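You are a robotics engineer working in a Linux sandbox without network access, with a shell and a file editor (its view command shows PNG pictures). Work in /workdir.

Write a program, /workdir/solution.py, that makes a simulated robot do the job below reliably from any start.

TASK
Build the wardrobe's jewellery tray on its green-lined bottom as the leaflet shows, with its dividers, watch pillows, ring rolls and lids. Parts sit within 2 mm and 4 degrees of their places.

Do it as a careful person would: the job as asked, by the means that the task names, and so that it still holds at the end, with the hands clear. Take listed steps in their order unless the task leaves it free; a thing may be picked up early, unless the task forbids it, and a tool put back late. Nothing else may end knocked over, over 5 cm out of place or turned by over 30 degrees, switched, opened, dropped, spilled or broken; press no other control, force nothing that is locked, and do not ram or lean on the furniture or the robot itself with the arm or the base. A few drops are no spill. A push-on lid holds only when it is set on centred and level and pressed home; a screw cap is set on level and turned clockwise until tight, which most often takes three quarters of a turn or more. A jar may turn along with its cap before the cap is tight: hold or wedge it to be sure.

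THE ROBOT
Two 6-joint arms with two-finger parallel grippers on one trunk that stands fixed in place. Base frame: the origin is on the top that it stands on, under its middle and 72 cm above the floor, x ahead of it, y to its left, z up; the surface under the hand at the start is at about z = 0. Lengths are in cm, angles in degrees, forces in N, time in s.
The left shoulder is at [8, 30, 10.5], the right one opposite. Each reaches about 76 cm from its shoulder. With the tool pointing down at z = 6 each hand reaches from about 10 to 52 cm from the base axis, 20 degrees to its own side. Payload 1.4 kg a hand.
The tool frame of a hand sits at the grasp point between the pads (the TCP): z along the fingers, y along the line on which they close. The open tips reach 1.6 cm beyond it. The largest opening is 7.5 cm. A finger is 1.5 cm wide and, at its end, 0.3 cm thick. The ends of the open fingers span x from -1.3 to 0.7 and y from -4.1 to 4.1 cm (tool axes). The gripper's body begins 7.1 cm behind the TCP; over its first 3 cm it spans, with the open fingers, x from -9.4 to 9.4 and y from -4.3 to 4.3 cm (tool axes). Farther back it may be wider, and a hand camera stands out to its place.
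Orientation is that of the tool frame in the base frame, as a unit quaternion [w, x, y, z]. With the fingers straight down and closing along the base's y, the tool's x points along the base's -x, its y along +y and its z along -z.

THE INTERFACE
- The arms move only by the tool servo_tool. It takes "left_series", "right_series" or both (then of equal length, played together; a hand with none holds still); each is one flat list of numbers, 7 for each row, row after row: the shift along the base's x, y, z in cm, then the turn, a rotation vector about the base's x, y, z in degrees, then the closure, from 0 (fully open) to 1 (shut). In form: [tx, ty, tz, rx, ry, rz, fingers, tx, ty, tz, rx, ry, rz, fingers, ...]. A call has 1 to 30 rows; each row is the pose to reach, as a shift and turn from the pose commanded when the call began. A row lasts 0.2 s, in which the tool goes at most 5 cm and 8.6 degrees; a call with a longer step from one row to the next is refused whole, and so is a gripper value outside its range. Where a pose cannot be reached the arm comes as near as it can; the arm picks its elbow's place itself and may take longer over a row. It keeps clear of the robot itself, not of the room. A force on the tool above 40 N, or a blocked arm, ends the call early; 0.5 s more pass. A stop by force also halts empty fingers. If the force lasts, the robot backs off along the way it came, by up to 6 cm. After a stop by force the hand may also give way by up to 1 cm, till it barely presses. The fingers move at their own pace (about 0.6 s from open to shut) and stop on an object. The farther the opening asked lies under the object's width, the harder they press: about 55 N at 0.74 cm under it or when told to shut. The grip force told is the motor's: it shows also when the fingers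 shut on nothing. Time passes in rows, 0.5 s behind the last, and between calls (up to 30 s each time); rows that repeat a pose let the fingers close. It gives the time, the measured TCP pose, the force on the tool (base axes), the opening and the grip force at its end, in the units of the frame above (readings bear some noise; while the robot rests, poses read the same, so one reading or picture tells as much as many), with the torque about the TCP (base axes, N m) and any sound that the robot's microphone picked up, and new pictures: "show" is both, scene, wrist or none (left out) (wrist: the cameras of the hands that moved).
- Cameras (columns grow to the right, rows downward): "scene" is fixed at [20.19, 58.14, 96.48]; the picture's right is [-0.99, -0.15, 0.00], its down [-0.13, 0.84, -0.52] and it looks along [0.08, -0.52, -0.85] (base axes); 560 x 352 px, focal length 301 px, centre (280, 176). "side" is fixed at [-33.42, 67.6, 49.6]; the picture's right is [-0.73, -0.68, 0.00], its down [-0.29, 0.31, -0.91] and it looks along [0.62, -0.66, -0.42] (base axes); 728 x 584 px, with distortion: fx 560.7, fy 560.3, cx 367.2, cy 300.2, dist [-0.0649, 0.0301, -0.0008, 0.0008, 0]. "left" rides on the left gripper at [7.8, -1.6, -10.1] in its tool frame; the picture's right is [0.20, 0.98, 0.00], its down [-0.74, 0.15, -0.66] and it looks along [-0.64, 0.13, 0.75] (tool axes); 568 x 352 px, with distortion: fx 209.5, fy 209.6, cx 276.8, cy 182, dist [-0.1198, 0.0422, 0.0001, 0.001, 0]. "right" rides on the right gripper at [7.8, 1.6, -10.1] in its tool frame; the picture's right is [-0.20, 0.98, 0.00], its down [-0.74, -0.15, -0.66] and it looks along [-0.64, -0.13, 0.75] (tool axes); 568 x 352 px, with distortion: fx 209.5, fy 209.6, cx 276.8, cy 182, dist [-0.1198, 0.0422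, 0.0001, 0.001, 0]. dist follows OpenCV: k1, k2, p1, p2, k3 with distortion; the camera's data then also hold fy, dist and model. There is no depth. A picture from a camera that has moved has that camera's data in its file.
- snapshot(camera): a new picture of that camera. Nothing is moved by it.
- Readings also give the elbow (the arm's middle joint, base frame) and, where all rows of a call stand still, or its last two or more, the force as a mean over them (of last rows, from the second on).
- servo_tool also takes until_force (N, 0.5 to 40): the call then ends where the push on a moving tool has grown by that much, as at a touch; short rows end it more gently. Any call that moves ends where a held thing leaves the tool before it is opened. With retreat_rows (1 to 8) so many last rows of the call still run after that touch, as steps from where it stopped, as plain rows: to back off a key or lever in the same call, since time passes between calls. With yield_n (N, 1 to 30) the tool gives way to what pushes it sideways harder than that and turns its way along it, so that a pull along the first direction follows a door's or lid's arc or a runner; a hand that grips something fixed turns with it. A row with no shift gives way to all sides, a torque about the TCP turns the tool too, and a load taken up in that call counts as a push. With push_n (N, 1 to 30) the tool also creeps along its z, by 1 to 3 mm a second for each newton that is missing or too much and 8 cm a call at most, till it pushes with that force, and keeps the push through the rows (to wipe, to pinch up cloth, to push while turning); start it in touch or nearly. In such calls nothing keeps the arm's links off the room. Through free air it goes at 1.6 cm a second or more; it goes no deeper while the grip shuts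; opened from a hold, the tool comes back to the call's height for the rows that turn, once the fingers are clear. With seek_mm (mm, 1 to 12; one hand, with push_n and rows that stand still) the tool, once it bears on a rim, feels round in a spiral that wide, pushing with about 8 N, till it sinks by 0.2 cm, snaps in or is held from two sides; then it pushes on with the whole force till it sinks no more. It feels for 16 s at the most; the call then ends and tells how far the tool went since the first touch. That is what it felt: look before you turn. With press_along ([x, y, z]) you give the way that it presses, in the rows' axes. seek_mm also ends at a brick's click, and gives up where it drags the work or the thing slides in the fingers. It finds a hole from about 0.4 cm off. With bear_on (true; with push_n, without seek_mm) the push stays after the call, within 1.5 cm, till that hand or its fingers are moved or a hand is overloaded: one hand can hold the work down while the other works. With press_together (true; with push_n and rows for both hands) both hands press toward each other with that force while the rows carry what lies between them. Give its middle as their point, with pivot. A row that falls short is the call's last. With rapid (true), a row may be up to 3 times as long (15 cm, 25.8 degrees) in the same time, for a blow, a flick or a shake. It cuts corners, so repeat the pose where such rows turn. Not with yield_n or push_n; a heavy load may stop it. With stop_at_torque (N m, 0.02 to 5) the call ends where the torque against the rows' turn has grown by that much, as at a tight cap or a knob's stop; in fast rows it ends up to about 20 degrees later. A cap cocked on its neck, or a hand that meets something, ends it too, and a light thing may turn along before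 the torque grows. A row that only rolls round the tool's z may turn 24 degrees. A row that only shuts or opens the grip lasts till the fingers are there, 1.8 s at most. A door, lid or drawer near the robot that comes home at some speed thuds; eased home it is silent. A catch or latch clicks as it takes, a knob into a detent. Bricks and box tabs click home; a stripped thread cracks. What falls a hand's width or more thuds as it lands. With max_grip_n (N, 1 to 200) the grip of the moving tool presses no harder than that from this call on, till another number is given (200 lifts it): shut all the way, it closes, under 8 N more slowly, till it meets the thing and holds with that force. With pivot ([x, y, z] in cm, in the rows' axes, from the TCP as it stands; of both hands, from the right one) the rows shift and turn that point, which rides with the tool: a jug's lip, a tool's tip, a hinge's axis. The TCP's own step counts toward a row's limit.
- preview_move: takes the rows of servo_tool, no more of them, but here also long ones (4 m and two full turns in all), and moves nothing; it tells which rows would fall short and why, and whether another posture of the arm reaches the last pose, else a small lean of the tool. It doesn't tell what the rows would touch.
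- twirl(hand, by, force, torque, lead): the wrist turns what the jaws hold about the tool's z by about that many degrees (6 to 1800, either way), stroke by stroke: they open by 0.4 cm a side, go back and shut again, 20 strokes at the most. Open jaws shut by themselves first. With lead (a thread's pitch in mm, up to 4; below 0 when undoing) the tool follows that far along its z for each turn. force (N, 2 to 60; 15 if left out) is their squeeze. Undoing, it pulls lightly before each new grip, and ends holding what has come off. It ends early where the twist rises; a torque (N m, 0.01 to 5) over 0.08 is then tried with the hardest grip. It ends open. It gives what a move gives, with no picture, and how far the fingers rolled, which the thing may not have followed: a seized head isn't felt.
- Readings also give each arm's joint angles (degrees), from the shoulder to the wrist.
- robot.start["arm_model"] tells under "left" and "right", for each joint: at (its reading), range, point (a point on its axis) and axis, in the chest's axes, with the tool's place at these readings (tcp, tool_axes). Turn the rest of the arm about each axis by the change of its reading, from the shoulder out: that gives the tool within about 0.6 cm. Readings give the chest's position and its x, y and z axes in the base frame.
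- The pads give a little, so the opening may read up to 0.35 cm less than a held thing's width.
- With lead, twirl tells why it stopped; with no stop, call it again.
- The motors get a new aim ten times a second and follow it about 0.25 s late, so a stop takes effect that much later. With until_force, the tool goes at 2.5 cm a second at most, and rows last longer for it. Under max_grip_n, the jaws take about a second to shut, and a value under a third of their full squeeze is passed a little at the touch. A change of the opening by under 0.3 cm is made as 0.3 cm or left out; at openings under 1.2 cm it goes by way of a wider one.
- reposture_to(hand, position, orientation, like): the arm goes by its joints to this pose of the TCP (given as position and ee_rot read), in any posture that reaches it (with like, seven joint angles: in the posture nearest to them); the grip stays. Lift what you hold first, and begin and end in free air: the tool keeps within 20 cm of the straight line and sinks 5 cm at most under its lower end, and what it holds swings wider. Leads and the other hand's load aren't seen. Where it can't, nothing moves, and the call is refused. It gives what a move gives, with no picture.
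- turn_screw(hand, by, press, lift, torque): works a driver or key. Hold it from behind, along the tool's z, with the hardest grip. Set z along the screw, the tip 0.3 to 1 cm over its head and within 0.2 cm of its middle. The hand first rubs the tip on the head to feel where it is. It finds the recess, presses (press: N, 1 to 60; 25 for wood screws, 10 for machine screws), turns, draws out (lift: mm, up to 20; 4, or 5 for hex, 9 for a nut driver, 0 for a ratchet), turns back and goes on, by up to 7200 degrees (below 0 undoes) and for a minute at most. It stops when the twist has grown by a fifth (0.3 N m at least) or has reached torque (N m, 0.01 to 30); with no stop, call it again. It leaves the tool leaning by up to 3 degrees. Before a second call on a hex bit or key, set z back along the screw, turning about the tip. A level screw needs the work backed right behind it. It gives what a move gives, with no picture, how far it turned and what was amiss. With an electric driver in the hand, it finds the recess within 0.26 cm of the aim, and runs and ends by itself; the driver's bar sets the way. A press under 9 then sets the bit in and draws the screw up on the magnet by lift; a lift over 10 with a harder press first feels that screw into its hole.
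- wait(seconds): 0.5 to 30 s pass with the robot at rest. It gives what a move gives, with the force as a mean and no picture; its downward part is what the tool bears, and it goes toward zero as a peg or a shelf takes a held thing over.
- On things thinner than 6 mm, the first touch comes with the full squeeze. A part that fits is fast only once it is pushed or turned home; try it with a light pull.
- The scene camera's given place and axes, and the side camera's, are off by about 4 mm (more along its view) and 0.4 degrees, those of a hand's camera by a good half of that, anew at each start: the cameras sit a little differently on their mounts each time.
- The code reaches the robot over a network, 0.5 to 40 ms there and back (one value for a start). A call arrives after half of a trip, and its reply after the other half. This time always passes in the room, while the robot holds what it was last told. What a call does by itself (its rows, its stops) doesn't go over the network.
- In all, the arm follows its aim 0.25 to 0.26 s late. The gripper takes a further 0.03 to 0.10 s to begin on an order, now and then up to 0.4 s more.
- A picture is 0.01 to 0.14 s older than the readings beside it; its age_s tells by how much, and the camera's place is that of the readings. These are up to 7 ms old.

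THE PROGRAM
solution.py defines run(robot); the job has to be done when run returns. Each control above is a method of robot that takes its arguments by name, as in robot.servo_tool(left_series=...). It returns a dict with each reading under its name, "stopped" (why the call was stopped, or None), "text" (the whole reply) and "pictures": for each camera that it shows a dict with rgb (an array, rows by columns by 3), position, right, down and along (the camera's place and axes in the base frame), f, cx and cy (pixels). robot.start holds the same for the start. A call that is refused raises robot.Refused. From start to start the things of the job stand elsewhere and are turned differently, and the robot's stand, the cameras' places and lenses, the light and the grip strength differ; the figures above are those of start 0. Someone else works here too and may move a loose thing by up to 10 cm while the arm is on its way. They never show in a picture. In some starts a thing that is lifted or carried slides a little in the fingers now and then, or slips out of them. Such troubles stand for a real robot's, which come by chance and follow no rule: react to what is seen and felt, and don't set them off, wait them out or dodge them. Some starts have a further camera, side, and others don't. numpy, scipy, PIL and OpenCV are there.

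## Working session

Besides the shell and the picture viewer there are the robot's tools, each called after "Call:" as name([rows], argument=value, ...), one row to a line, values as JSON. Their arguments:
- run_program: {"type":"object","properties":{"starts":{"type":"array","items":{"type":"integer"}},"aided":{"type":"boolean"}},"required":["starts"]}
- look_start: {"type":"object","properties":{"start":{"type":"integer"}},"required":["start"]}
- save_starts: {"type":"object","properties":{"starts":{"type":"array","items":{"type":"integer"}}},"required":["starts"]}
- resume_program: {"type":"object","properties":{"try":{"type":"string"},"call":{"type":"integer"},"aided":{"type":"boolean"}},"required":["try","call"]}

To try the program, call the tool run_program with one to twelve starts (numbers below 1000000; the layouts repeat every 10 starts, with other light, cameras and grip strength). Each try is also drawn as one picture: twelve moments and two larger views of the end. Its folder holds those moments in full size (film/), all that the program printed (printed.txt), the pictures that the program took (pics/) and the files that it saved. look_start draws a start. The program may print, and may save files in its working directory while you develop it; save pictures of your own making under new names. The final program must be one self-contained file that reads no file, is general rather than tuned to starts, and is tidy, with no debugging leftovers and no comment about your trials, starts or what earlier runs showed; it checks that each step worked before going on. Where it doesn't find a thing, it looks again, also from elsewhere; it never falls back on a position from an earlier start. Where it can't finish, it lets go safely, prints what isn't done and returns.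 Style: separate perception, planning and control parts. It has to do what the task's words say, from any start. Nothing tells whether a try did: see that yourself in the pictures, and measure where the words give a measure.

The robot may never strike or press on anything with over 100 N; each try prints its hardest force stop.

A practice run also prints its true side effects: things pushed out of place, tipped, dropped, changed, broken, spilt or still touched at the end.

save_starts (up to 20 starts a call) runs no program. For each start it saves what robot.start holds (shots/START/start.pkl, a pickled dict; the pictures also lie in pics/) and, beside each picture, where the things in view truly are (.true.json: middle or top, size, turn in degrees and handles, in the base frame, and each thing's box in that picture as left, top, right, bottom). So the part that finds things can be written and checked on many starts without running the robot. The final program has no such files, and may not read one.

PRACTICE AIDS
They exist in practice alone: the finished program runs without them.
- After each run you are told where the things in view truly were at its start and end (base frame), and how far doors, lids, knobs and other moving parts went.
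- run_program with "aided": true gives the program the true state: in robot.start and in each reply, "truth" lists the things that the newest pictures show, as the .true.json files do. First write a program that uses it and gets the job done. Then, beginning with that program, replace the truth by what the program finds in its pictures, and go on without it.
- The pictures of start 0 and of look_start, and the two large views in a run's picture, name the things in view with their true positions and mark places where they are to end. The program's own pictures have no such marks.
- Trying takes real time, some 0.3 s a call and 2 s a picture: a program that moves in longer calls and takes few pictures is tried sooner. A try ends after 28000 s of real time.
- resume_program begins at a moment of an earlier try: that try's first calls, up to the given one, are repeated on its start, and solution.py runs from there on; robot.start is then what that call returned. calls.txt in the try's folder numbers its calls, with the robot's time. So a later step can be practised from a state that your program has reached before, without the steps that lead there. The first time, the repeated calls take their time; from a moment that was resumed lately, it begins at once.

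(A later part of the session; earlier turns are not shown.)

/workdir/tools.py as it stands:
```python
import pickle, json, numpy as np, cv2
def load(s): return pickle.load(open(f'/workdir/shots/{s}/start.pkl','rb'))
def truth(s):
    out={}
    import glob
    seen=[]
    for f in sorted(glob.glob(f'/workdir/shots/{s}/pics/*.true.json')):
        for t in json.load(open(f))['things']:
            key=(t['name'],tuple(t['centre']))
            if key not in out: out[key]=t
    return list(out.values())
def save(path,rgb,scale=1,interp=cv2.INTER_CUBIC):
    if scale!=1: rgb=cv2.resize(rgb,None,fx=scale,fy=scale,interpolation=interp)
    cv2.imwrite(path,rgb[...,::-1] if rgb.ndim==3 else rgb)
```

View /workdir/tmp/a.png

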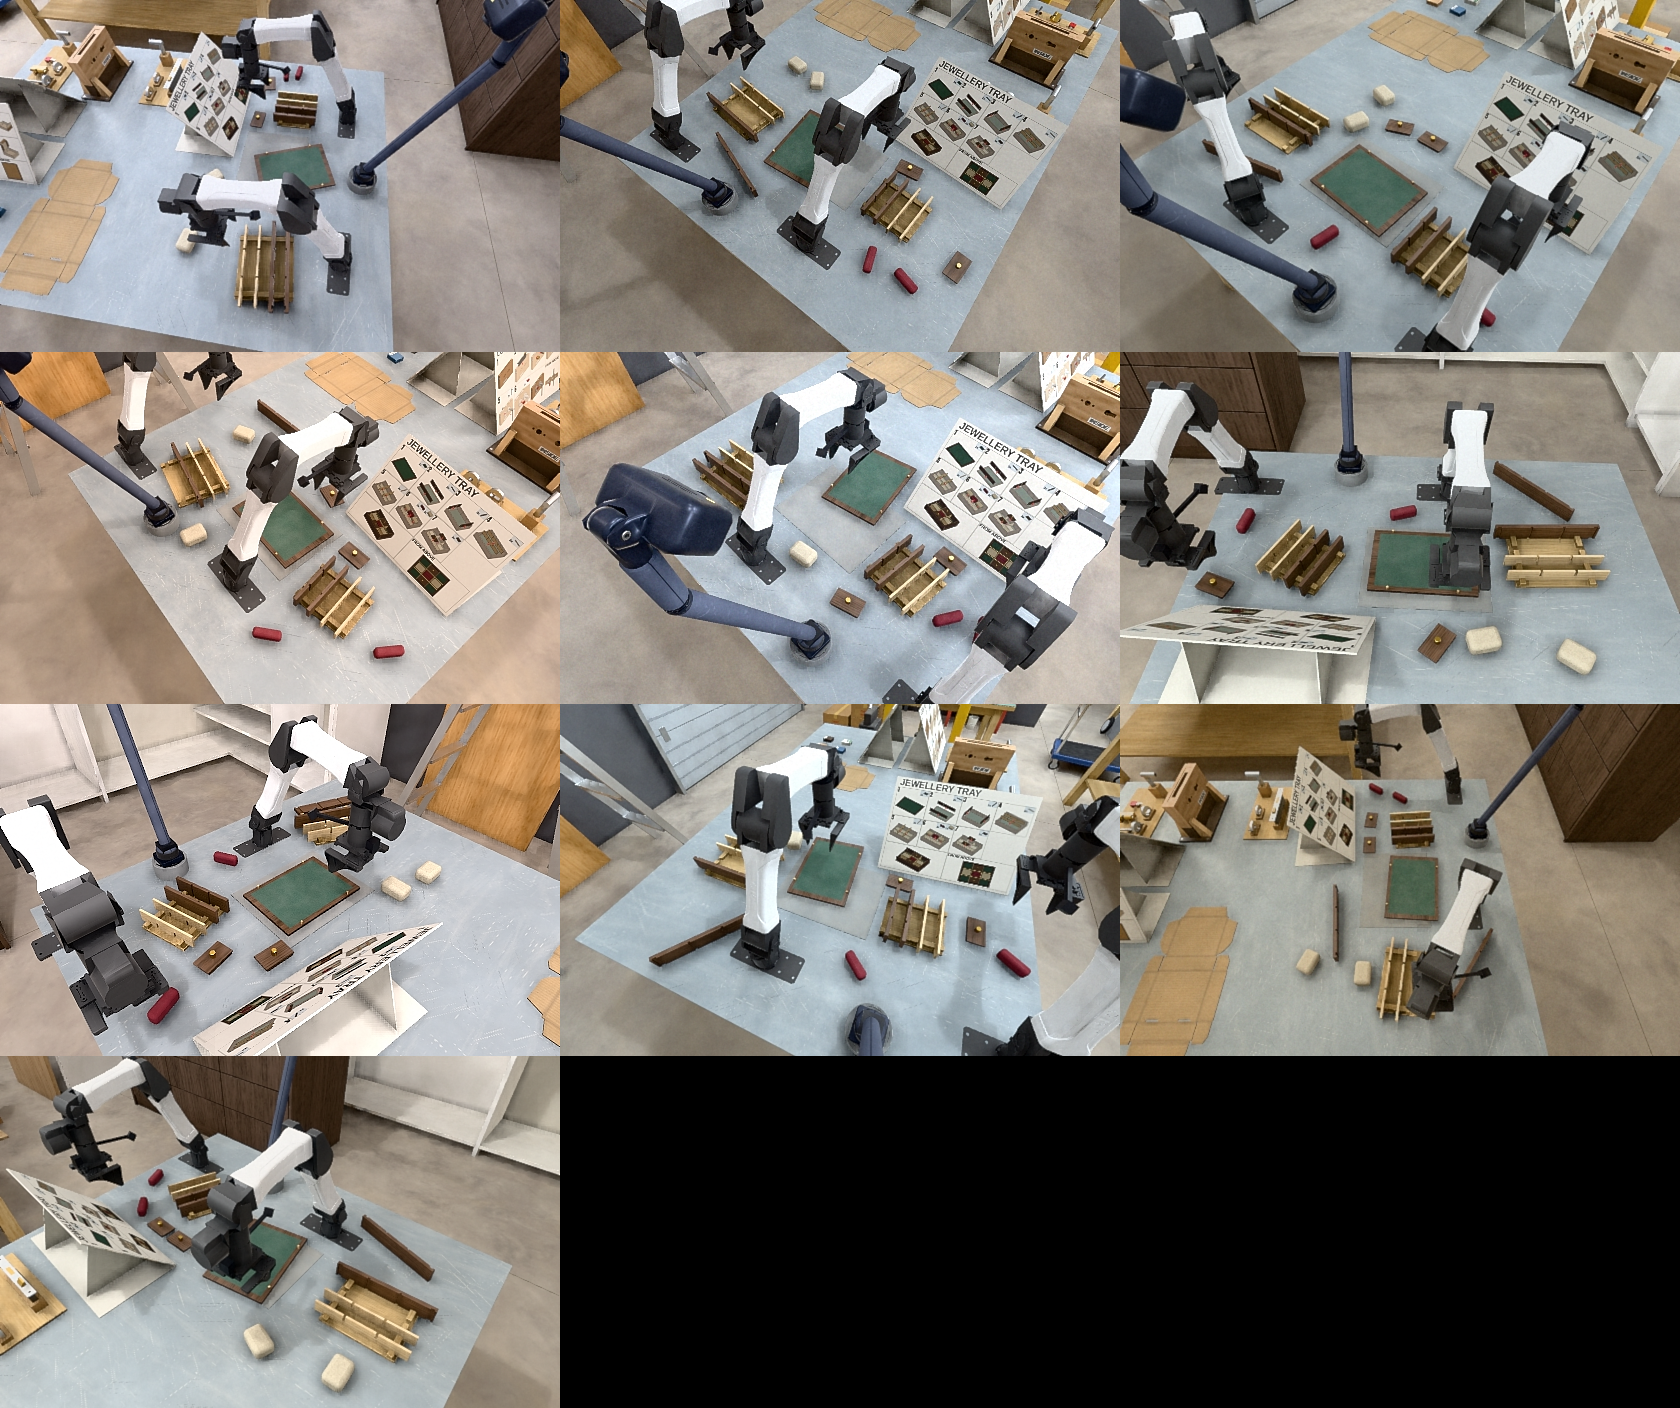

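```bash
cd /workdir; python3 -c "
from tools import *
ims=[load(s)['pictures']['side']['rgb'] for s in range(12)]
print([i.shape for i in ims])
ims=[cv2.resize(i,(560,449),interpolation=cv2.INTER_AREA) for i in ims]
save('tmp/a.png',np.vstack([np.hstack(ims[0:3]),np.hstack(ims[3:6]),np.hstack(ims[6:9]),np.hstack(ims[9:12])]))
"
```

```text
[(584, 728, 3), (584, 728, 3), (584, 728, 3), (584, 728, 3), (584, 728, 3), (584, 728, 3), (584, 728, 3), (584, 728, 3), (584, 728, 3), (584, 728, 3), (584, 728, 3), (584, 728, 3)]
```

View /workdir/tmp/a.png

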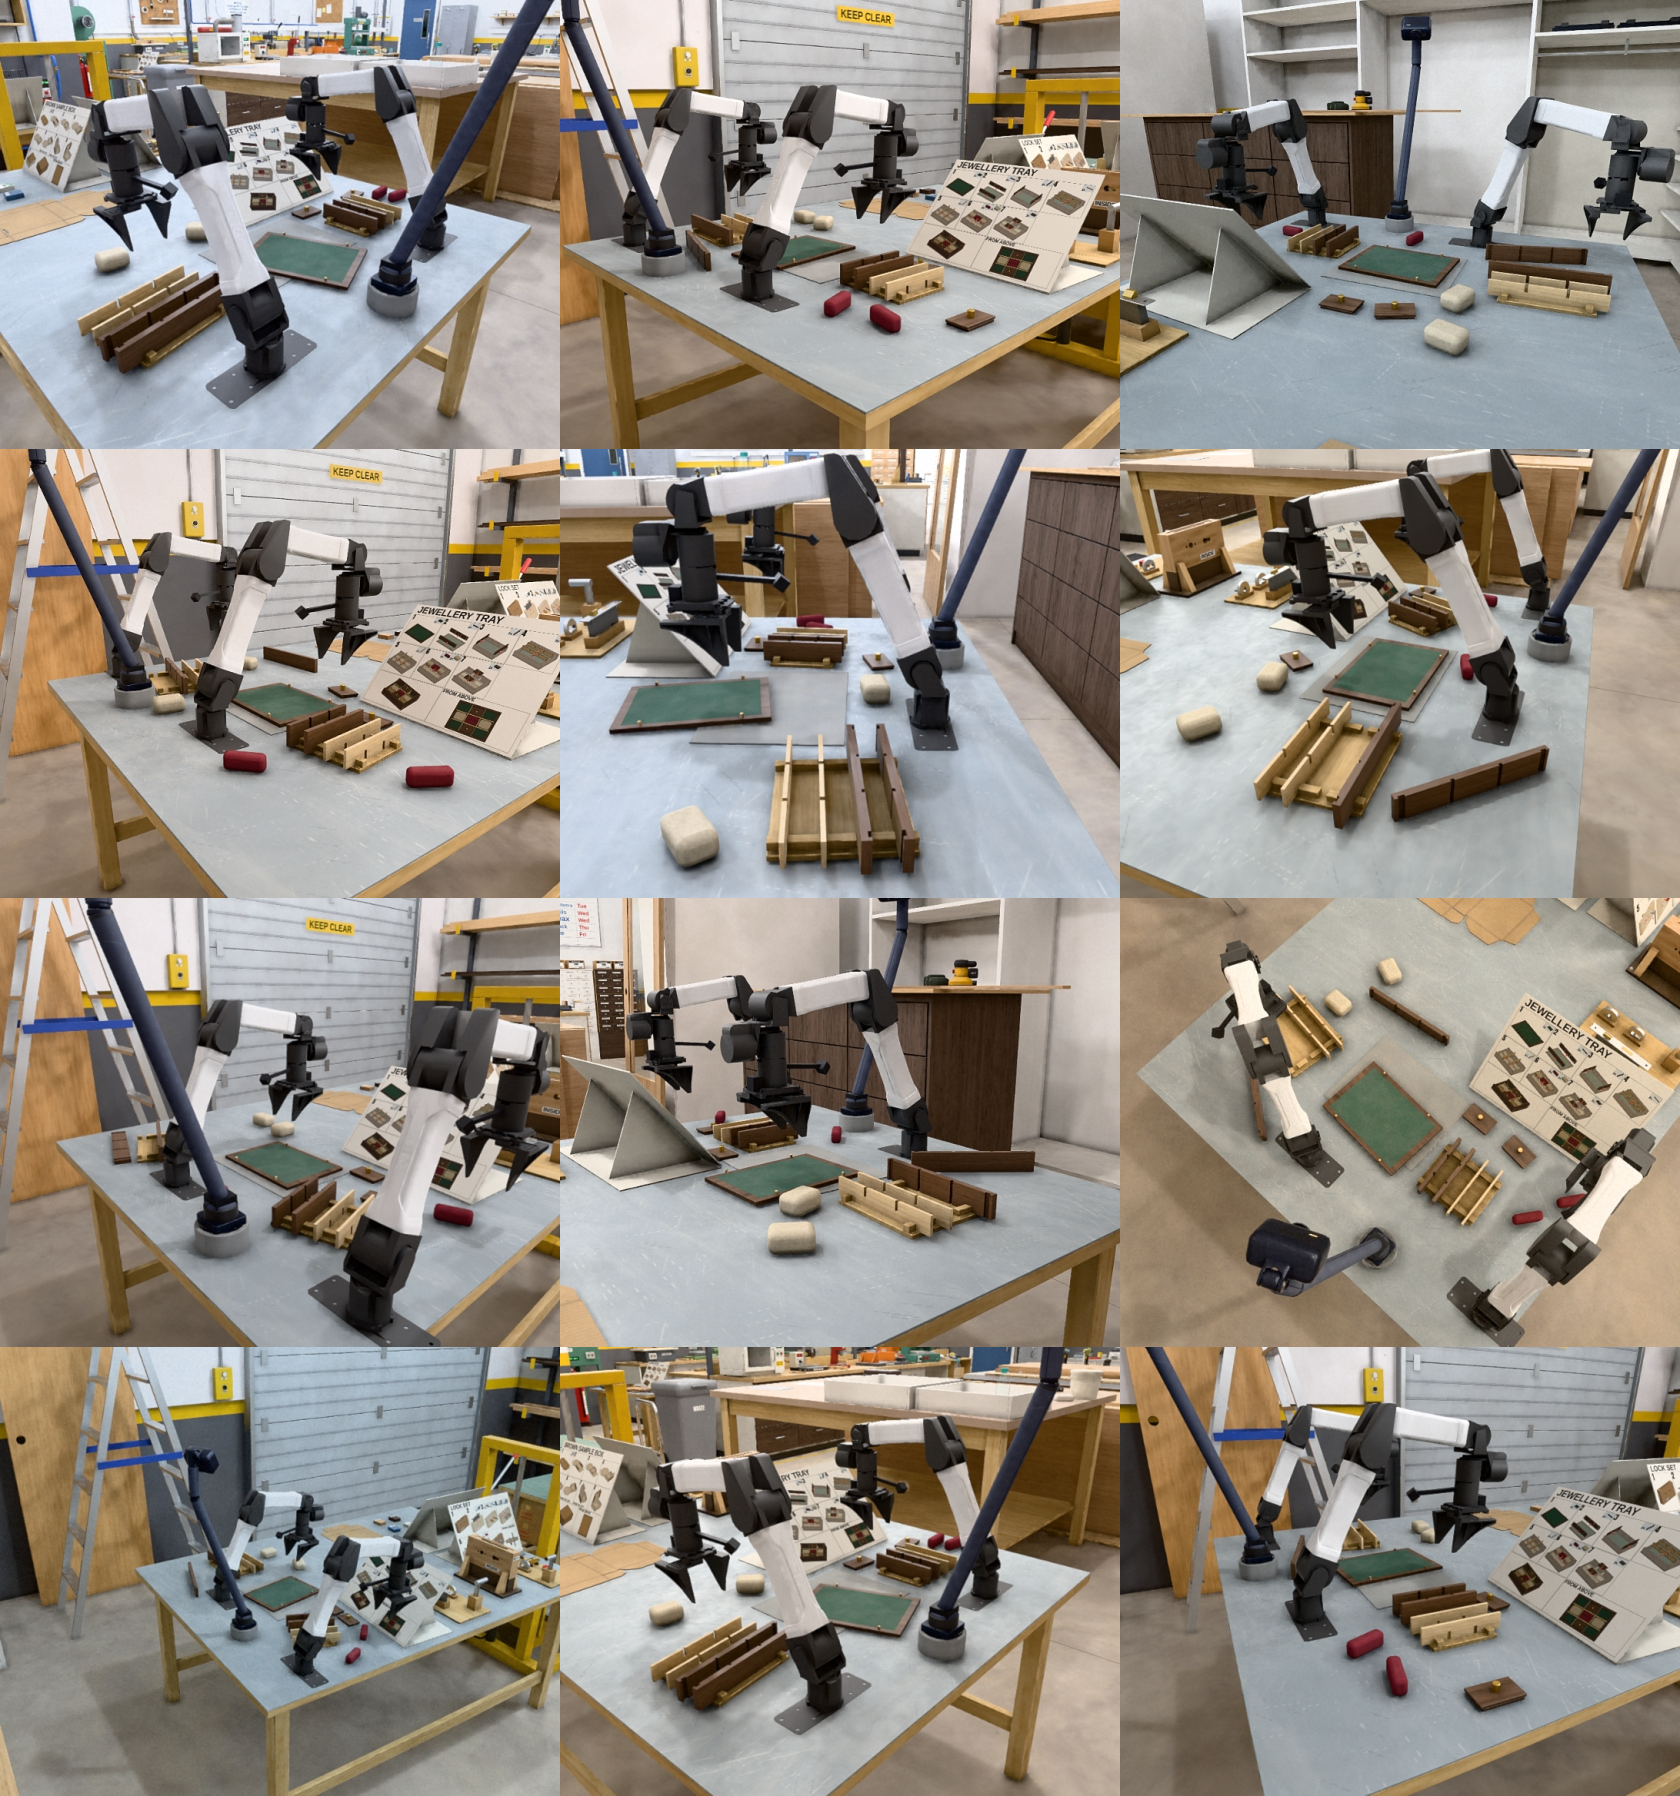

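Call:
look_start(start=6)

```text
t: 0.0
left_position: [39.62, 29.57, 12.1]
left_ee_rot: [-0.004, -0.001, 1.0, -0.003]
left_wrist_force: [0.4, 0.2, -0.7]
left_ft_torque: [0.0, -0.02, -0.01]
left_gripper_width: 7.49
left_grip_force: 0.1
left_joint angles: [0.4, 24.7, 0.0, 75.4, 80.3, 89.6, 0.5]
left_elbow: [19.01, 29.91, 34.49]
right_position: [39.69, -29.52, 12.44]
right_ee_rot: [-0.009, 0.001, 1.0, 0.003]
right_wrist_force: [0.0, 0.9, -0.5]
right_ft_torque: [0.01, -0.02, 0.0]
right_gripper_width: 7.49
right_grip_force: 0.0
right_joint angles: [0.5, 25.5, 0.0, 73.7, 81.8, 89.5, 0.6]
right_elbow: [19.39, -29.91, 34.29]
chest position: [0.0, -0.01, 10.5]
chest axes: [[1.0, 0.0, 0.0], [0.0, 1.0, 0.0], [0.0, 0.0, 1.0]]
pictures: runs/002_start6/pics/000_scene.png, runs/002_start6/pics/000_right.png, runs/002_start6/pics/000_left.png, runs/002_start6/pics/000_side.png
```

```bash
cd /workdir; cat > exlib.py <<'E'
import numpy as np, cv2, pickle
from scipy.spatial.transform import Rotation as Rot
def q2R(q): return Rot.from_quat([q[1],q[2],q[3],q[0]]).as_matrix()
def R2q(R):
    q=Rot.from_matrix(R).as_quat(); return [q[3],q[0],q[1],q[2]]
def rv(v): return Rot.from_rotvec(np.radians(v)).as_matrix()
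def torv(R): return np.degrees(Rot.from_matrix(R).as_rotvec())
DOWN=np.diag([-1.,1,-1])
def down(yaw=0,pitch=0,roll=0): return rv([0,0,yaw])@rv([0,-pitch,0])@rv([roll,0,0])@DOWN
LOG=[]
class Arm:
    def __init__(s,robot,side):
        s.r=robot; s.side=side; s.last=robot.start
        s.p=np.array(robot.start[side+'_position'],float); s.R=q2R(robot.start[side+'_ee_rot']); s.g=0.
    def meas(s): return np.array(s.last[s.side+'_position']), q2R(s.last[s.side+'_ee_rot'])
    def move(s,p=None,R=None,g=None,step=4.,astep=8.,hold=0,show='none',**kw):
        p=s.p if p is None else np.array(p,float); R=s.R if R is None else R; g=s.g if g is None else g
        while True:
            d=p-s.p; w=torv(R@s.R.T)
            n=max(1,int(np.ceil(max(np.linalg.norm(d)/step,np.linalg.norm(w)/astep))))
            m=min(n,30-hold)
            rows=[]
            for i in list(range(1,m+1))+[m]*hold: rows+=list(d*i/n)+list(w*i/n)+[g]
            s.last=s.r.servo_tool(**{s.side+'_series':[float(x) for x in rows]},show=show if m==n else 'none',**kw)
            s.p=s.p+d*m/n; s.R=rv(w*m/n)@s.R; s.g=g
            LOG.append(dict(side=s.side,cp=s.p.copy(),cR=s.R.copy(),rep=s.last))
            if s.last['stopped']: print('STOP',s.last['stopped']); break
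            if m==n: break
        return s.last
E
cat > body.py <<'E'
def run(robot):
    print({k:v for k,v in robot.start.items() if k not in('pictures','text','arm_model')})
    R=Arm(robot,'right'); L=Arm(robot,'left')
    R.move([35,-27,28],down(0,0),show='wrist'); print(R.last['text'])
    R.move([42,-24,26],down(0,15),show='wrist'); print(R.last['text'])
    R.move([46,-18,27],down(0,15),show='wrist')
    R.move([46,-30,27],down(0,15),show='wrist')
    R.move([43,-18,18],down(0,10),show='wrist')
    R.move([43,-30,18],down(0,10),show='wrist')
    R.move([30,-30,18],down(0,0),show='wrist')
    R.move([22,-31,10],down(0,0),show='wrist')
    R.move([28,-31,10],down(60,0),show='wrist')
    R.move([28,-20,10],down(60,0),show='wrist')
    R.move([22,-8,14],down(60,0),show='wrist')
    R.move([20,-12,6],down(60,0),show='wrist')
    R.move([22,-2,10],down(20,0),show='wrist'); print(R.last['text'])
    L.move([26,30,14],down(0,0),show='wrist')
    L.move([22,28,9],down(0,0),show='wrist')
    L.move([22,40,9],down(0,0),show='wrist')
    L.move([28,24,9],down(70,0),show='wrist')
    L.move([34,36,12],down(90,0),show='both'); print(L.last['text'])
    pickle.dump(LOG,open('log.pkl','wb'))
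E
cat exlib.py body.py > solution.py
```

```text
(no output)
```

Call:
run_program(starts=[0], aided=true)

```text
start 0: the program ran to its end; ended at 23 s after 18 calls; force stops 1, the hardest at 47 N; side effects: jewel bottom is still touched; picture: runs/003_start0/film.png
truly, at the start (base frame, cm): lined tray bottom middle [24.9, -1.6, 1.2], turned -160.0 degrees; long tray wall middle [22.2, 34.3, 3.2], turned -83.0 degrees; short tray wall middle [27.6, -24.2, 3.2], turned -179.0 degrees; long divider middle [31.1, 35.4, 2.7], turned -83.0 degrees; short divider middle [27.7, -33.2, 2.7], turned 1.0 degrees; watch pillow middle [55.3, 31.2, 1.9], turned -100.0 degrees; ring roll middle [29.1, -53.5, 1.6], turned -97.0 degrees; cell lid middle [42.7, -24.0, 1.3], turned -95.0 degrees; long tray wall middle [26.6, 34.9, 3.2], turned 97.0 degrees; short tray wall middle [27.6, -28.7, 3.2], turned 1.0 degrees; long divider middle [35.6, 36.0, 2.7], turned -83.0 degrees; short divider middle [27.7, -37.7, 2.7], turned 1.0 degrees; watch pillow middle [53.1, 7.4, 1.9], turned 46.0 degrees; ring roll middle [34.7, -51.8, 1.6], turned -85.0 degrees; cell lid middle [41.3, -45.9, 1.3], turned 100.0 degrees; long board holder middle [28.9, 35.1, 1.1], turned -83.0 degrees
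truly, at the end (base frame, cm): lined tray bottom middle [25.2, -0.4, 1.2], turned -159.0 degrees; long tray wall middle [22.2, 34.3, 3.2], turned -83.0 degrees; short tray wall middle [27.1, -24.9, 3.2], turned -120.0 degrees; long divider middle [31.1, 35.4, 2.7], turned -83.0 degrees; short divider middle [33.9, -31.2, 2.7], turned 60.0 degrees; watch pillow middle [55.3, 31.2, 1.9], turned -100.0 degrees; ring roll middle [29.1, -53.5, 1.6], turned -97.0 degrees; cell lid middle [45.3, -22.0, 1.3], turned -75.0 degrees; long tray wall middle [26.6, 34.9, 3.2], turned 97.0 degrees; short tray wall middle [30.6, -27.8, 3.2], turned 60.0 degrees; long divider middle [35.6, 36.0, 2.7], turned -83.0 degrees; short divider middle [38.8, -31.6, 2.7], turned 60.0 degrees; watch pillow middle [53.1, 7.4, 1.9], turned 46.0 degrees; ring roll middle [34.7, -51.8, 1.6], turned -85.0 degrees; cell lid middle [41.5, -46.0, 1.3], turned 99.0 degrees; long board holder middle [28.9, 35.1, 1.1], turned -83.0 degrees
n: [39.83, 29.49, 12.07]
left_ee_rot: [-0.001, 0.001, 1.0, -0.003]
left_wrist_force: [0.2, -0.1, 0.2]
left_ft_torque: [0.0, 0.01, -0.04]
left_gripper_width: 7.5
left_grip_force: 0.0
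left_joint angles: [0.6, 24.9, 0.0, 75.1, 80.1, 89.6, 0.5]
left_elbow: [19.09, 29.88, 34.4]
right_position: [45.62, -26.21, 14.17]
right_ee_rot: [0.131, -0.002, 0.991, 0.006]
right_wrist_force: [-3.2, -0.5, -0.8]
right_ft_torque: [0.04, 0.08, 0.02]
right_gripper_width: 7.5
right_grip_force: 0.1
right_joint angles: [5.2, 24.5, 0.0, 70.2, 70.3, 90.6, 4.9]
right_elbow: [18.89, -28.81, 34.5]
right joints allow a turn about the tool's z of: [110.0, -130.0]
chest position: [-0.01, 0.02, 10.49]
chest axes: [[1.0, 0.0, 0.0], [0.0, 1.0, 0.0], [0.0, 0.0, 1.0]]
STOP stopped in row 3 (right hand): the force on the tool passed its limit at 47 N (the readings are from after the stop); the commanded pose is now the measured one
t: 16.4
left_position: [39.83, 29.49, 12.08]
left_ee_rot: [-0.001, 0.001, 1.0, -0.003]
left_wrist_force: [0.3, -1.1, -0.1]
left_ft_torque: [-0.01, 0.01, 0.01]
left_gripper_width: 7.5
left_grip_force: 0.0
left_joint angles: [0.6, 24.9, 0.0, 75.1, 80.1, 89.6, 0.5]
left_elbow: [19.09, 29.88, 34.4]
right_position: [30.21, -5.54, 3.38]
right_ee_rot: [0.071, -0.186, 0.98, -0.011]
right_wrist_force: [-4.1, -7.2, 3.5]
right_ft_torque: [0.01, 0.2, 0.12]
right_gripper_width: 7.49
right_grip_force: 0.1
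right_joint angles: [45.2, 21.6, 0.0, 98.8, 53.5, 95.7, 23.4]
right_elbow: [14.29, -21.69, 35.01]
right joints allow a turn about the tool's z of: [90.0, -150.0]
chest position: [-0.01, 0.02, 10.49]
chest axes: [[1.0, 0.0, 0.0], [0.0, 1.0, 0.0], [0.0, 0.0, 1.0]]
stops so far: 1, the hardest at 47 N
t: 23.4
left_position: [33.88, 35.71, 12.0]
left_ee_rot: [0.003, -0.705, 0.71, 0.0]
left_wrist_force: [-4.0, -2.2, -2.4]
left_ft_torque: [0.03, -0.05, 0.03]
left_gripper_width: 7.5
left_grip_force: 0.1
left_joint angles: [-19.8, 5.1, 0.0, 100.4, 74.3, 90.2, 69.8]
left_elbow: [10.11, 31.49, 36.79]
right_position: [31.35, -4.03, 3.38]
right_ee_rot: [0.098, -0.177, 0.979, 0.011]
right_wrist_force: [-2.5, -3.8, 0.1]
right_ft_torque: [-0.05, -0.02, 0.06]
right_gripper_width: 7.5
right_grip_force: 0.0
right_joint angles: [45.3, 21.9, 0.0, 98.3, 49.7, 95.4, 24.3]
right_elbow: [14.29, -21.6, 35.0]
left joints allow a turn about the tool's z of: [200.0, -40.0]
chest position: [-0.01, 0.02, 10.49]
chest axes: [[1.0, 0.0, 0.0], [0.0, 1.0, 0.0], [0.0, 0.0, 1.0]]
stops so far: 1, the hardest at 47 N
```

```bash
cd /workdir/runs/003_start0; ls . pics; head -c 5000 printed.txt | cut -c1-600; cat calls.txt | cut -c1-300
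```

```text
.:
calls.txt
film
film.png
log.pkl
pics
printed.txt
solution.py

pics:
000_left.json
000_left.png
000_right.json
000_right.png
000_scene.json
000_scene.png
000_side.json
000_side.png
001_right.json
001_right.png
002_right.json
002_right.png
003_right.json
003_right.png
004_right.json
004_right.png
005_right.json
005_right.png
007_right.json
007_right.png
008_right.json
008_right.png
009_right.json
009_right.png
010_right.json
010_right.png
012_right.json
012_right.png
013_right.json
013_right.png
014_right.json
014_right.png
015_right.json
015_right.png
017_left.json
017_left.png
018_left.json
018_left.png
019_left.json
019_left.png
020_left.json
020_left.png
022_left.json
022_left.png
022_scene.json
022_scene.png
{'stopped': None, 't': 0.0, 'left_position': [39.82, 29.52, 12.08], 'left_ee_rot': [-0.001, 0.001, 1.0, -0.003], 'left_wrist_force': [1.8, -0.2, 0.1], 'left_ft_torque': [0.0, 0.03, 0.02], 'left_gripper_width': 7.5, 'left_grip_force': 0.0, 'left_joint angles': [0.6, 24.9, 0.0, 75.1, 80.1, 89.6, 0.5], 'left_elbow': [19.09, 29.88, 34.4], 'right_position': [39.73, -29.58, 12.45], 'right_ee_rot': [-0.007, 0.001, 1.0, 0.003], 'right_wrist_force': [0.3, 0.1, 0.4], 'right_ft_torque': [-0.02, -0.02, 0.01], 'right_gripper_width': 7.5, 'right_grip_force': 0.1, 'right_joint angles': [0.5, 25.5, 0.0, 73.6,
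t: 1.0
left_position: [39.83, 29.49, 12.07]
left_ee_rot: [-0.001, 0.001, 1.0, -0.003]
left_wrist_force: [0.1, 0.4, 0.3]
left_ft_torque: [0.01, 0.0, 0.03]
left_gripper_width: 7.5
left_grip_force: 0.0
left_joint angles: [0.6, 24.9, 0.0, 75.1, 80.1, 89.6, 0.5]
left_elbow: [19.09, 29.88, 34.4]
right_position: [38.75, -29.33, 14.83]
right_ee_rot: [-0.013, 0.001, 1.0, 0.003]
right_wrist_force: [0.2, -0.1, -1.5]
right_ft_torque: [0.0, -0.03, 0.03]
right_gripper_width: 7.5
right_grip_force: 0.0
right_joint angles: [0.8, 24.4, 0.0, 69.8, 87.3, 89.6, 0.9]
right_elbow: [18.89, -29.81, 34.5]
right hand out of reach, approached as far as the arm can: row 2 (row 2: joint 4 at its end (1 is at the shoulder); short by 3.4 cm and 0.0 degrees)
right joints allow a turn about the tool's z of: [120.0, -120.0]
chest position: [-0.01, 0.02, 10.49]
chest axes: [[1.0, 0.0, 0.0], [0.0, 1.0, 0.0], [0.0, 0.0, 1.0]]
t: 1.9
left_position: [39.83, 29.49, 12.07]
left_ee_rot: [-0.001, 0.001, 1.0, -0.003]
left_wrist_force: [0.2, -0.1, 0.2]
left_ft_torque: [0.0, 0.01, -0.04]
left_gripper_width: 7.5
left_grip_force: 0.0
left_joint angles: [0.6, 24.9, 0.0, 75.1, 80.1, 89.6, 0.5]
left_elbow: [19.09, 29.88, 34.4]
right_position: [45.62, -26.21, 14.17]
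right_ee_rot: [0.131, -0.002, 0.991, 0.006]
right_wrist_force: [-3.2, -0.5, -0.8]
right_ft_torque: [0.04, 0.08, 0.02]
right_gripper_width: 7.5
right_grip_force: 0.1
right_joint angles: [5.2, 24.5, 0.0, 70.2, 70.3, 90.6, 4.9]
right_elbow: [18.89, -28.81, 34.5]
right joints allow a turn about the tool's z of: [110.0, -130.0]
chest position: [-0.01, 0.02, 10.49]
chest axes: [[1.0, 0.0, 0.0], [0.0, 1.0, 0.0], [0.0, 0.0, 1.0]]
STOP stopped in row 3 (right hand): the force on the tool passed its limit at 47 N (the readings are from after the stop); the commanded pose is now the measured one
t: 16.4
left_position: [39.83, 29.49, 12.08]
left_ee_rot: [-0.001, 0.001, 1.0, -0.003]
left_wrist_force: [0.3, -1.1, -0.1]
left_ft_torque: [-0.01, 0.01, 0.01]
left_gripper_width: 7.5
left_grip_force: 0.0
left_joint angles: [0.6, 24.9, 0.0, 75.1, 80.1, 89.6, 0.5]
left_elbow: [19.09
1 1.0 s servo_tool
2 1.9 s servo_tool
3 2.8 s servo_tool
4 3.9 s servo_tool
5 5.2 s servo_tool
6 6.4 s servo_tool
7 7.7 s servo_tool
8 9.0 s servo_tool
9 11.3 s servo_tool
10 12.4 s servo_tool
11 13.7 s servo_tool
12 14.8 s servo_tool
13 16.4 s servo_tool
14 17.7 s servo_tool
15 18.6 s servo_tool
16 19.7 s servo_tool
17 22.0 s servo_tool
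18 23.4 s servo_tool
```

View /workdir/runs/003_start0/film.png

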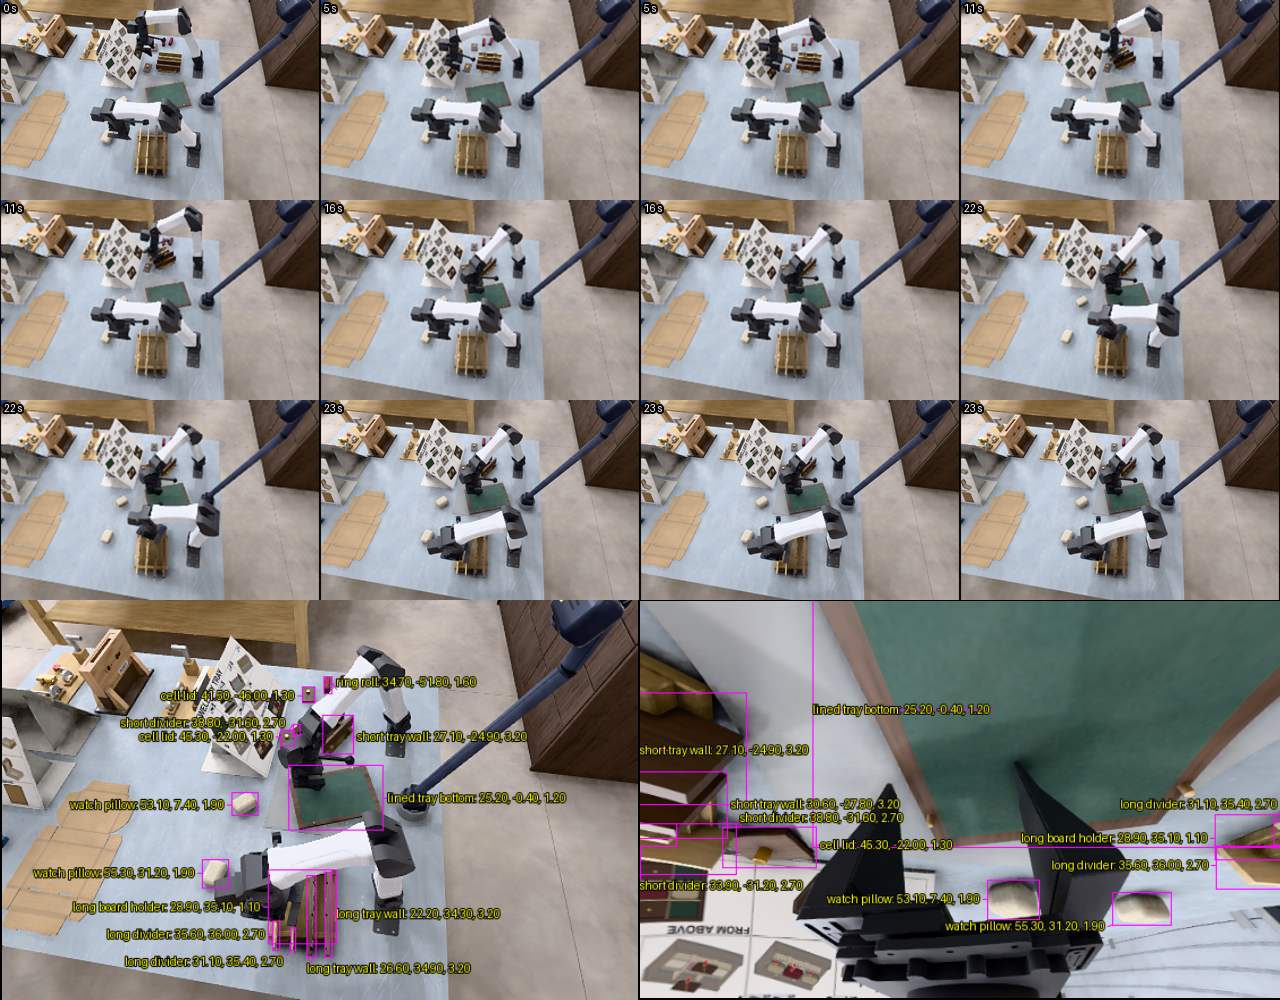

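```bash
cd /workdir; cat > kin.py <<'E'
class Kin:
    def __init__(s,start,side):
        m=start['arm_model'][side]; idx=[0,1,3,4,5,6]
        ch=np.array(start['chest position'],float)
        s.q0=np.array(m['at'])[idx]; s.lim=np.array(m['range'])[idx]
        s.pt=np.array(m['point'])[idx]+ch; s.ax=np.array(m['axis'])[idx]; s.ax/=np.linalg.norm(s.ax,axis=1)[:,None]
        s.p0=np.array(m['tcp'])+ch; u,_,v=np.linalg.svd(np.array(m['tool_axes']).T); s.R0=u@v
    def fk(s,q,jac=False):
        R=np.eye(3); t=np.zeros(3); A=[];P=[]
        for i in range(6):
            A.append(R@s.ax[i]); P.append(R@s.pt[i]+t)
            Ri=cv2.Rodrigues(s.ax[i]*np.radians(q[i]-s.q0[i]))[0]
            t=R@(s.pt[i]-Ri@s.pt[i])+t; R=R@Ri
        p=R@s.p0+t; R=R@s.R0
        if not jac: return p,R
        A=np.array(A);P=np.array(P)
        return p,R,np.vstack([np.cross(A,p-P).T,A.T])
    def ik(s,p,R,q=None):
        q=s.q0.copy() if q is None else np.array(q,float)
        for it in range(60):
            pp,RR,J=s.fk(q,True)
            e=np.r_[p-pp,20*cv2.Rodrigues(R@RR.T)[0].ravel()]
            if np.linalg.norm(e)<1e-3: break
            J=J.copy(); J[3:]*=20
            d=np.degrees(J.T@np.linalg.solve(J@J.T+0.3*np.eye(6),e))
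            q=q+d*min(1,20/np.abs(d).max())
        return q,np.linalg.norm(e),np.minimum(q-s.lim[:,0],s.lim[:,1]-q).min()
E
python3 -c "
from tools import *
exec(open('exlib.py').read()); exec(open('kin.py').read())
d=load(0); K=Kin(d,'left')
for pitch in (0,10,20,30):
  print('pitch',pitch)
  for z in (2,5,8,11,14,17,20,24,28):
    print(z,end=': ')
    for x in range(10,72,4):
        q,e,m=K.ik(np.array([x,30,z]),down(0,pitch))
        print('%3d'%m if e<.05 else '  x',end=' ')
    print()
print(list(range(10,72,4)))
print(K.pt,K.ax,K.p0)
"

```

```text
pitch 0
2:  19  23  29  36  37  36  34  31  27  21  12   x   x   x   x   x 
5:  11  19  25  28  29  29  28  25  21  15   4   x   x   x   x   x 
8:   5  12  17  21  22  22  21  18  14   8  -5   x   x   x   x   x 
11:   0   5  10  13  15  15  14  12   7   0   x   x   x   x   x   x 
14:  -6   0   4   7   8   9   7   5   0  -9   x   x   x   x   x   x 
17: -11  -6  -2   0   2   2   0  -2  -8   x   x   x   x   x   x   x 
20: -17 -12  -8  -6  -4  -4  -6 -10 -20   x   x   x   x   x   x   x 
24: -24 -20 -17 -15 -14 -15 -18 -25   x   x   x   x   x   x   x   x 
28: -33 -29 -26 -25 -25 -27 -37   x   x   x   x   x   x   x   x   x 
pitch 10
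2:  15  19  24  29  37  45  45  44  41  36  30  22   x   x   x   x 
5:   9  20  28  33  37  38  38  37  34  30  24  14   x   x   x   x 
8:   4  13  21  26  29  31  31  30  28  24  17   4   x   x   x   x 
11:   0   8  14  19  22  24  25  24  21  17  10   x   x   x   x   x 
14:  -4   2   8  13  16  17  18  17  14   9   0   x   x   x   x   x 
17:  -9  -2   2   6   9  11  11  10   7   1   x   x   x   x   x   x 
20: -14  -8  -3   0   2   4   4   2  -1 -11   x   x   x   x   x   x 
24: -21 -15 -11  -8  -6  -5  -6  -9 -17   x   x   x   x   x   x   x 
28: -28 -24 -20 -17 -16 -16 -19 -32   x   x   x   x   x   x   x   x 
pitch 20
2:  10  16  18  23  28  35  44  52  54  52  47  42  33   x   x   x 
5:   7  19  25  29  34  41  48  49  48  45  41  35  26   x   x   x 
8:   4  14  24  31  37  40  42  42  41  39  35  29  17   x   x   x 
11:   0  10  18  25  30  33  35  35  34  32  28  21   x   x   x   x 
14:  -2   5  12  18  23  26  28  29  28  25  21  12   x   x   x   x 
17:  -6   0   7  12  17  20  21  22  21  18  12   x   x   x   x   x 
20: -10  -4   1   6  10  13  14  15  13   9   1   x   x   x   x   x 
24: -16 -10  -5  -1   2   4   5   4   2  -4   x   x   x   x   x   x 
28: -23 -18 -13  -9  -7  -5  -5  -7 -15   x   x   x   x   x   x   x 
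pitch 30
2:  -3  10  14  16  20  26  34  42  51  61  64  60  54  46   x   x 
5:   2  14  21  23  26  32  39  46  55  60  58  54  48  39   x   x 
8:   3  15  26  29  33  38  44  52  55  54  51  47  41  31   x   x 
11:   1  11  21  30  37  42  45  47  48  47  45  41  34  18   x   x 
14:  -1   8  16  24  30  35  39  41  41  40  38  33  26   x   x   x 
17:  -4   4  12  19  24  29  32  34  34  33  31  26  14   x   x   x 
20:  -7   0   7  13  18  23  25  27  27  26  23  16   x   x   x   x 
24: -12  -5   0   6  10  14  16  18  17  15  10   x   x   x   x   x 
28: -18 -12  -6  -1   2   5   7   7   6   1   x   x   x   x   x   x 
[10, 14, 18, 22, 26, 30, 34, 38, 42, 46, 50, 54, 58, 62, 66, 70]
[[ 5.99 30.02  6.4 ]
 [ 7.99 30.   10.49]
 [19.11 29.89 34.44]
 [44.28 29.65 36.1 ]
 [48.22 29.61 28.69]
 [44.26 29.62 25.17]] [[ 0.          0.         -1.        ]
 [ 0.00969954  0.99995296  0.        ]
 [ 0.00969954  0.99995296  0.        ]
 [ 0.00969954  0.99995296  0.        ]
 [ 0.99995075 -0.00969952 -0.0020999 ]
 [ 0.00219994  0.0071998   0.99997166]] [39.83 29.53 12.08]
```

```bash
cd /workdir; cat > exlib2.py <<'E'
class Arm:
    def __init__(s,robot,side):
        s.r=robot; s.side=side; s.last=robot.start; s.K=Kin(robot.start,side)
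        s.p=np.array(robot.start[side+'_position'],float); s.R=q2R(robot.start[side+'_ee_rot']); s.g=0.
    def meas(s): return np.array(s.last[s.side+'_position']), q2R(s.last[s.side+'_ee_rot'])
    def q(s): return np.array(s.last[s.side+'_joint angles'])[[0,1,3,4,5,6]]
    def move(s,p=None,R=None,g=None,step=4.,astep=8.,hold=0,show='none',**kw):
        p=s.p if p is None else np.array(p,float); R=s.R if R is None else R; g=s.g if g is None else g
        q,e,m=s.K.ik(p,R,s.q())
        if e>.05 or m<1: print('UNREACHABLE',p,e,m,q.round()); return None
        while True:
            d=p-s.p; w=torv(R@s.R.T)
            n=max(1,int(np.ceil(max(np.linalg.norm(d)/step,np.linalg.norm(w)/astep))))
            m=min(n,30-hold)
            rows=[]
            for i in list(range(1,m+1))+[m]*hold: rows+=list(d*i/n)+list(w*i/n)+[g]
            s.last=s.r.servo_tool(**{s.side+'_series':[float(x) for x in rows]},show=show if m==n else 'none',**kw)
            s.p=s.p+d*m/n; s.R=rv(w*m/n)@s.R; s.g=g
            LOG.append(dict(side=s.side,cp=s.p.copy(),cR=s.R.copy(),rep=s.last))
            mp,mR=s.meas()
            print(s.side,s.last['t'],s.p.round(2),'err',(mp-s.p).round(2),torv(mR@s.R.T).round(1),'F',s.last[s.side+'_wrist_force'],'w',s.last[s.side+'_gripper_width'])
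            if 'out of reach' in s.last['text']: print(s.last['text']); raise SystemExit
            if s.last['stopped']: print('STOP',s.last['stopped']); s.p,s.R=s.meas(); break
            if m==n: break
        return s.last
E
cat > body.py <<'E'
def run(robot):
    R=Arm(robot,'right'); L=Arm(robot,'left')
    def V(A,*a): A.move(*a,show='wrist',hold=2)
    R.move([38,-27,16],down(0,20))
    V(R,[42,-24,24],down(0,45))
    V(R,[48,-16,26],down(0,55))
    V(R,[48,-28,26],down(0,55))
    V(R,[52,-12,29],down(0,55))
    V(R,[52,-20,29],down(0,55))
    V(R,[52,-28,29],down(0,55))
    V(R,[52,-36,29],down(0,55))
    V(R,[48,-12,22],down(0,55))
    V(R,[48,-20,22],down(0,55))
    V(R,[48,-28,22],down(0,55))
    V(R,[45,-14,15],down(0,45))
    V(R,[45,-30,15],down(0,45))
    V(R,[30,-30,14],down(0,0))
    V(R,[24,-31,9],down(0,0))
    V(R,[28,-34,9],down(60,0))
    V(R,[28,-20,9],down(90,0))
    V(R,[28,-8,12],down(90,0))
    V(R,[20,-10,6],down(60,0))
    V(R,[22,-2,6],down(20,0))
    R.move([30,-10,12],down(20,0))
    V(L,[26,30,13],down(0,0))
    V(L,[22,28,9],down(0,0))
    V(L,[22,40,9],down(0,0))
    V(L,[28,24,9],down(50,0))
    V(L,[34,36,12],down(90,0))
    V(L,[34,30,9],down(-90,0))
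    pickle.dump(LOG,open('log.pkl','wb'))
E
cat exlib.py kin.py exlib2.py body.py > solution.py
```

```text
(no output)
```

Call:
run_program(starts=[0], aided=true)

```text
start 0: the program ran to its end; ended at 49 s after 27 calls; force stops 0; side effects: none; picture: runs/004_start0/film.png
truly, at the start (base frame, cm): lined tray bottom middle [24.9, -1.6, 1.2], turned -160.0 degrees; long tray wall middle [22.2, 34.3, 3.2], turned -83.0 degrees; short tray wall middle [27.6, -24.2, 3.2], turned -179.0 degrees; long divider middle [31.1, 35.4, 2.7], turned -83.0 degrees; short divider middle [27.7, -33.2, 2.7], turned 1.0 degrees; watch pillow middle [55.3, 31.2, 1.9], turned -100.0 degrees; ring roll middle [29.1, -53.5, 1.6], turned -97.0 degrees; cell lid middle [42.7, -24.0, 1.3], turned -95.0 degrees; long tray wall middle [26.6, 34.9, 3.2], turned 97.0 degrees; short tray wall middle [27.6, -28.7, 3.2], turned 1.0 degrees; long divider middle [35.6, 36.0, 2.7], turned -83.0 degrees; short divider middle [27.7, -37.7, 2.7], turned 1.0 degrees; watch pillow middle [53.1, 7.4, 1.9], turned 46.0 degrees; ring roll middle [34.7, -51.8, 1.6], turned -85.0 degrees; cell lid middle [41.3, -45.9, 1.3], turned 100.0 degrees; long board holder middle [28.9, 35.1, 1.1], turned -83.0 degrees
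truly, at the end (base frame, cm): lined tray bottom middle [24.9, -1.6, 1.2], turned -160.0 degrees; long tray wall middle [22.2, 34.3, 3.2], turned -83.0 degrees; short tray wall middle [27.6, -24.2, 3.2], turned -179.0 degrees; long divider middle [31.1, 35.4, 2.7], turned -83.0 degrees; short divider middle [27.7, -33.2, 2.7], turned 1.0 degrees; watch pillow middle [55.3, 31.2, 1.9], turned -100.0 degrees; ring roll middle [29.1, -53.5, 1.6], turned -97.0 degrees; cell lid middle [42.7, -24.0, 1.3], turned -95.0 degrees; long tray wall middle [26.6, 34.9, 3.2], turned 97.0 degrees; short tray wall middle [27.6, -28.7, 3.2], turned 1.0 degrees; long divider middle [35.6, 36.0, 2.7], turned -83.0 degrees; short divider middle [27.7, -37.7, 2.7], turned 1.0 degrees; watch pillow middle [53.1, 7.4, 1.9], turned 46.0 degrees; ring roll middle [34.7, -51.8, 1.6], turned -85.0 degrees; cell lid middle [41.3, -45.9, 1.3], turned 100.0 degrees; long board holder middle [28.9, 35.1, 1.1], turned -83.0 degrees
right 1.4 [ 38. -27.  16.] err [ 0.04 -0.07 -0.03] [0.2 0.8 0. ] F [5.4, 1.0, 3.3] w 7.5
right 3.1 [ 42. -24.  24.] err [-0.01 -0.08 -0.16] [0.1 1.  0.1] F [1.5, -0.1, 2.2] w 7.5
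right 4.6 [ 48. -16.  26.] err [-0.38 -0.31 -0.33] [-0.3  1.   0.4] F [-3.6, -3.2, -2.7] w 7.5
right 6.1 [ 48. -28.  26.] err [ 0.15 -0.01 -0.24] [ 0.   0.9 -0.3] F [4.3, 0.5, 2.6] w 7.5
right 8.0 [ 52. -12.  29.] err [-0.15 -0.13  0.25] [ 0.2 -0.2  0.5] F [-3.2, -3.0, -3.7] w 7.5
right 9.4 [ 52. -20.  29.] err [ 0.1  -0.03 -0.31] [-0.2  0.9 -0.4] F [5.2, 1.9, 3.6] w 7.5
right 10.7 [ 52. -28.  29.] err [ 0.08 -0.02 -0.37] [-0.   0.7 -0.4] F [4.2, 0.8, 3.3] w 7.5
right 12.0 [ 52. -36.  29.] err [-0.18 -0.06 -0.1 ] [ 0.   0.2 -0.5] F [-3.2, 1.1, -2.9] w 7.5
right 14.3 [ 48. -12.  22.] err [-0.26 -0.14  0.16] [-0.1  0.2  0.5] F [-2.1, -1.3, -0.3] w 7.5
right 15.7 [ 48. -20.  22.] err [-0.07  0.14 -0.19] [-0.2  0.7 -0.4] F [3.8, 3.1, 1.9] w 7.5
right 17.0 [ 48. -28.  22.] err [ 0.15  0.05 -0.24] [ 0.   0.6 -0.5] F [2.3, 0.1, 1.6] w 7.5
right 18.7 [ 45. -14.  15.] err [-0.24 -0.01 -0.06] [ 0.4 -0.2  0.5] F [-3.5, -2.6, -1.9] w 7.5
right 20.4 [ 45. -30.  15.] err [ 0.04 -0.04 -0.11] [-0.2  0.7 -0.2] F [2.4, 1.1, 2.3] w 7.5
right 22.5 [ 30. -30.  14.] err [-0.08  0.   -0.03] [-0.3 -0.1  0.2] F [-2.3, 0.0, -1.8] w 7.5
right 23.9 [ 24. -31.   9.] err [0.04 0.12 0.15] [-0.3  0.5  0.1] F [3.1, 1.8, 1.1] w 7.5
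right 26.4 [ 28. -34.   9.] err [-0.39  0.01 -0.11] [-0.2  0.4 -0.5] F [-1.5, -0.6, -0.8] w 7.5
right 28.1 [ 28. -20.   9.] err [-0.25 -0.13 -0.16] [0.1 0.2 0. ] F [-2.3, -2.8, -1.9] w 7.5
right 29.8 [28. -8. 12.] err [-0.14 -0.09 -0.02] [0.6 0.2 0.2] F [-1.8, -3.7, -1.6] w 7.5
right 31.6 [ 20. -10.   6.] err [0.1  0.01 0.01] [-0.2  0.4  0.4] F [2.9, 2.7, 1.2] w 7.5
right 33.5 [22. -2.  6.] err [ 0.01 -0.09  0.12] [ 0.6 -0.2  0.3] F [-2.2, -4.5, -0.8] w 7.5
right 34.8 [ 30. -10.  12.] err [-0.16 -0.04 -0.55] [-0.3  0.2  0. ] F [-3.7, -2.1, -2.2] w 7.5
left 36.5 [26. 30. 13.] err [ 0.12 -0.14 -0.08] [-0.3  0.5  0.1] F [3.5, -1.0, 1.0] w 7.5
left 37.8 [22. 28.  9.] err [0.14 0.11 0.11] [-0.3  0.5  0.1] F [4.0, 1.6, 2.2] w 7.5
left 39.4 [22. 40.  9.] err [-0.36 -0.27 -0.07] [-0.3  0.3  0. ] F [-2.1, -1.3, -1.1] w 7.5
left 41.7 [28. 24.  9.] err [-0.17  0.04 -0.01] [-0.1  0.3  0.2] F [-2.0, 2.0, -0.6] w 7.5
left 43.6 [34. 36. 12.] err [-0.06 -0.18 -0.05] [ 0.2 -0.3 -0.6] F [-0.5, -1.2, -0.1] w 7.5
left 49.1 [34. 30.  9.] err [-0.02  0.01 -0.12] [-0.   0.5  0.5] F [0.8, -0.6, 0.3] w 7.5
```

```bash
cd /workdir; cat >> tools.py <<'E'
def sheet(ims,cols,path,scale=1,rot=False):
    ims=[i[::-1,::-1] if rot else i for i in ims]
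    ims=[cv2.resize(i,None,fx=scale,fy=scale,interpolation=cv2.INTER_CUBIC if scale>1 else cv2.INTER_AREA) if scale!=1 else i for i in ims]
    h=max(i.shape[0] for i in ims); w=max(i.shape[1] for i in ims)
    rows=(len(ims)+cols-1)//cols
    S=np.zeros((rows*h,cols*w,3),np.uint8)
    for k,i in enumerate(ims):
        S[k//cols*h:k//cols*h+i.shape[0],k%cols*w:k%cols*w+i.shape[1]]=i
        cv2.putText(S,str(k),(k%cols*w+3,k//cols*h+14),0,.5,(255,255,0),1)
    save(path,S)
E
python3 -c "
from tools import *
L=pickle.load(open('runs/004_start0/log.pkl','rb'))
ims=[l['rep']['pictures'][l['side']]['rgb'] for l in L if l['rep']['pictures']]
print(len(ims))
sheet(ims[:12],3,'tmp/a.png',rot=True)
sheet(ims[12:],3,'tmp/b.png',rot=True)
"
```

```text
25
```

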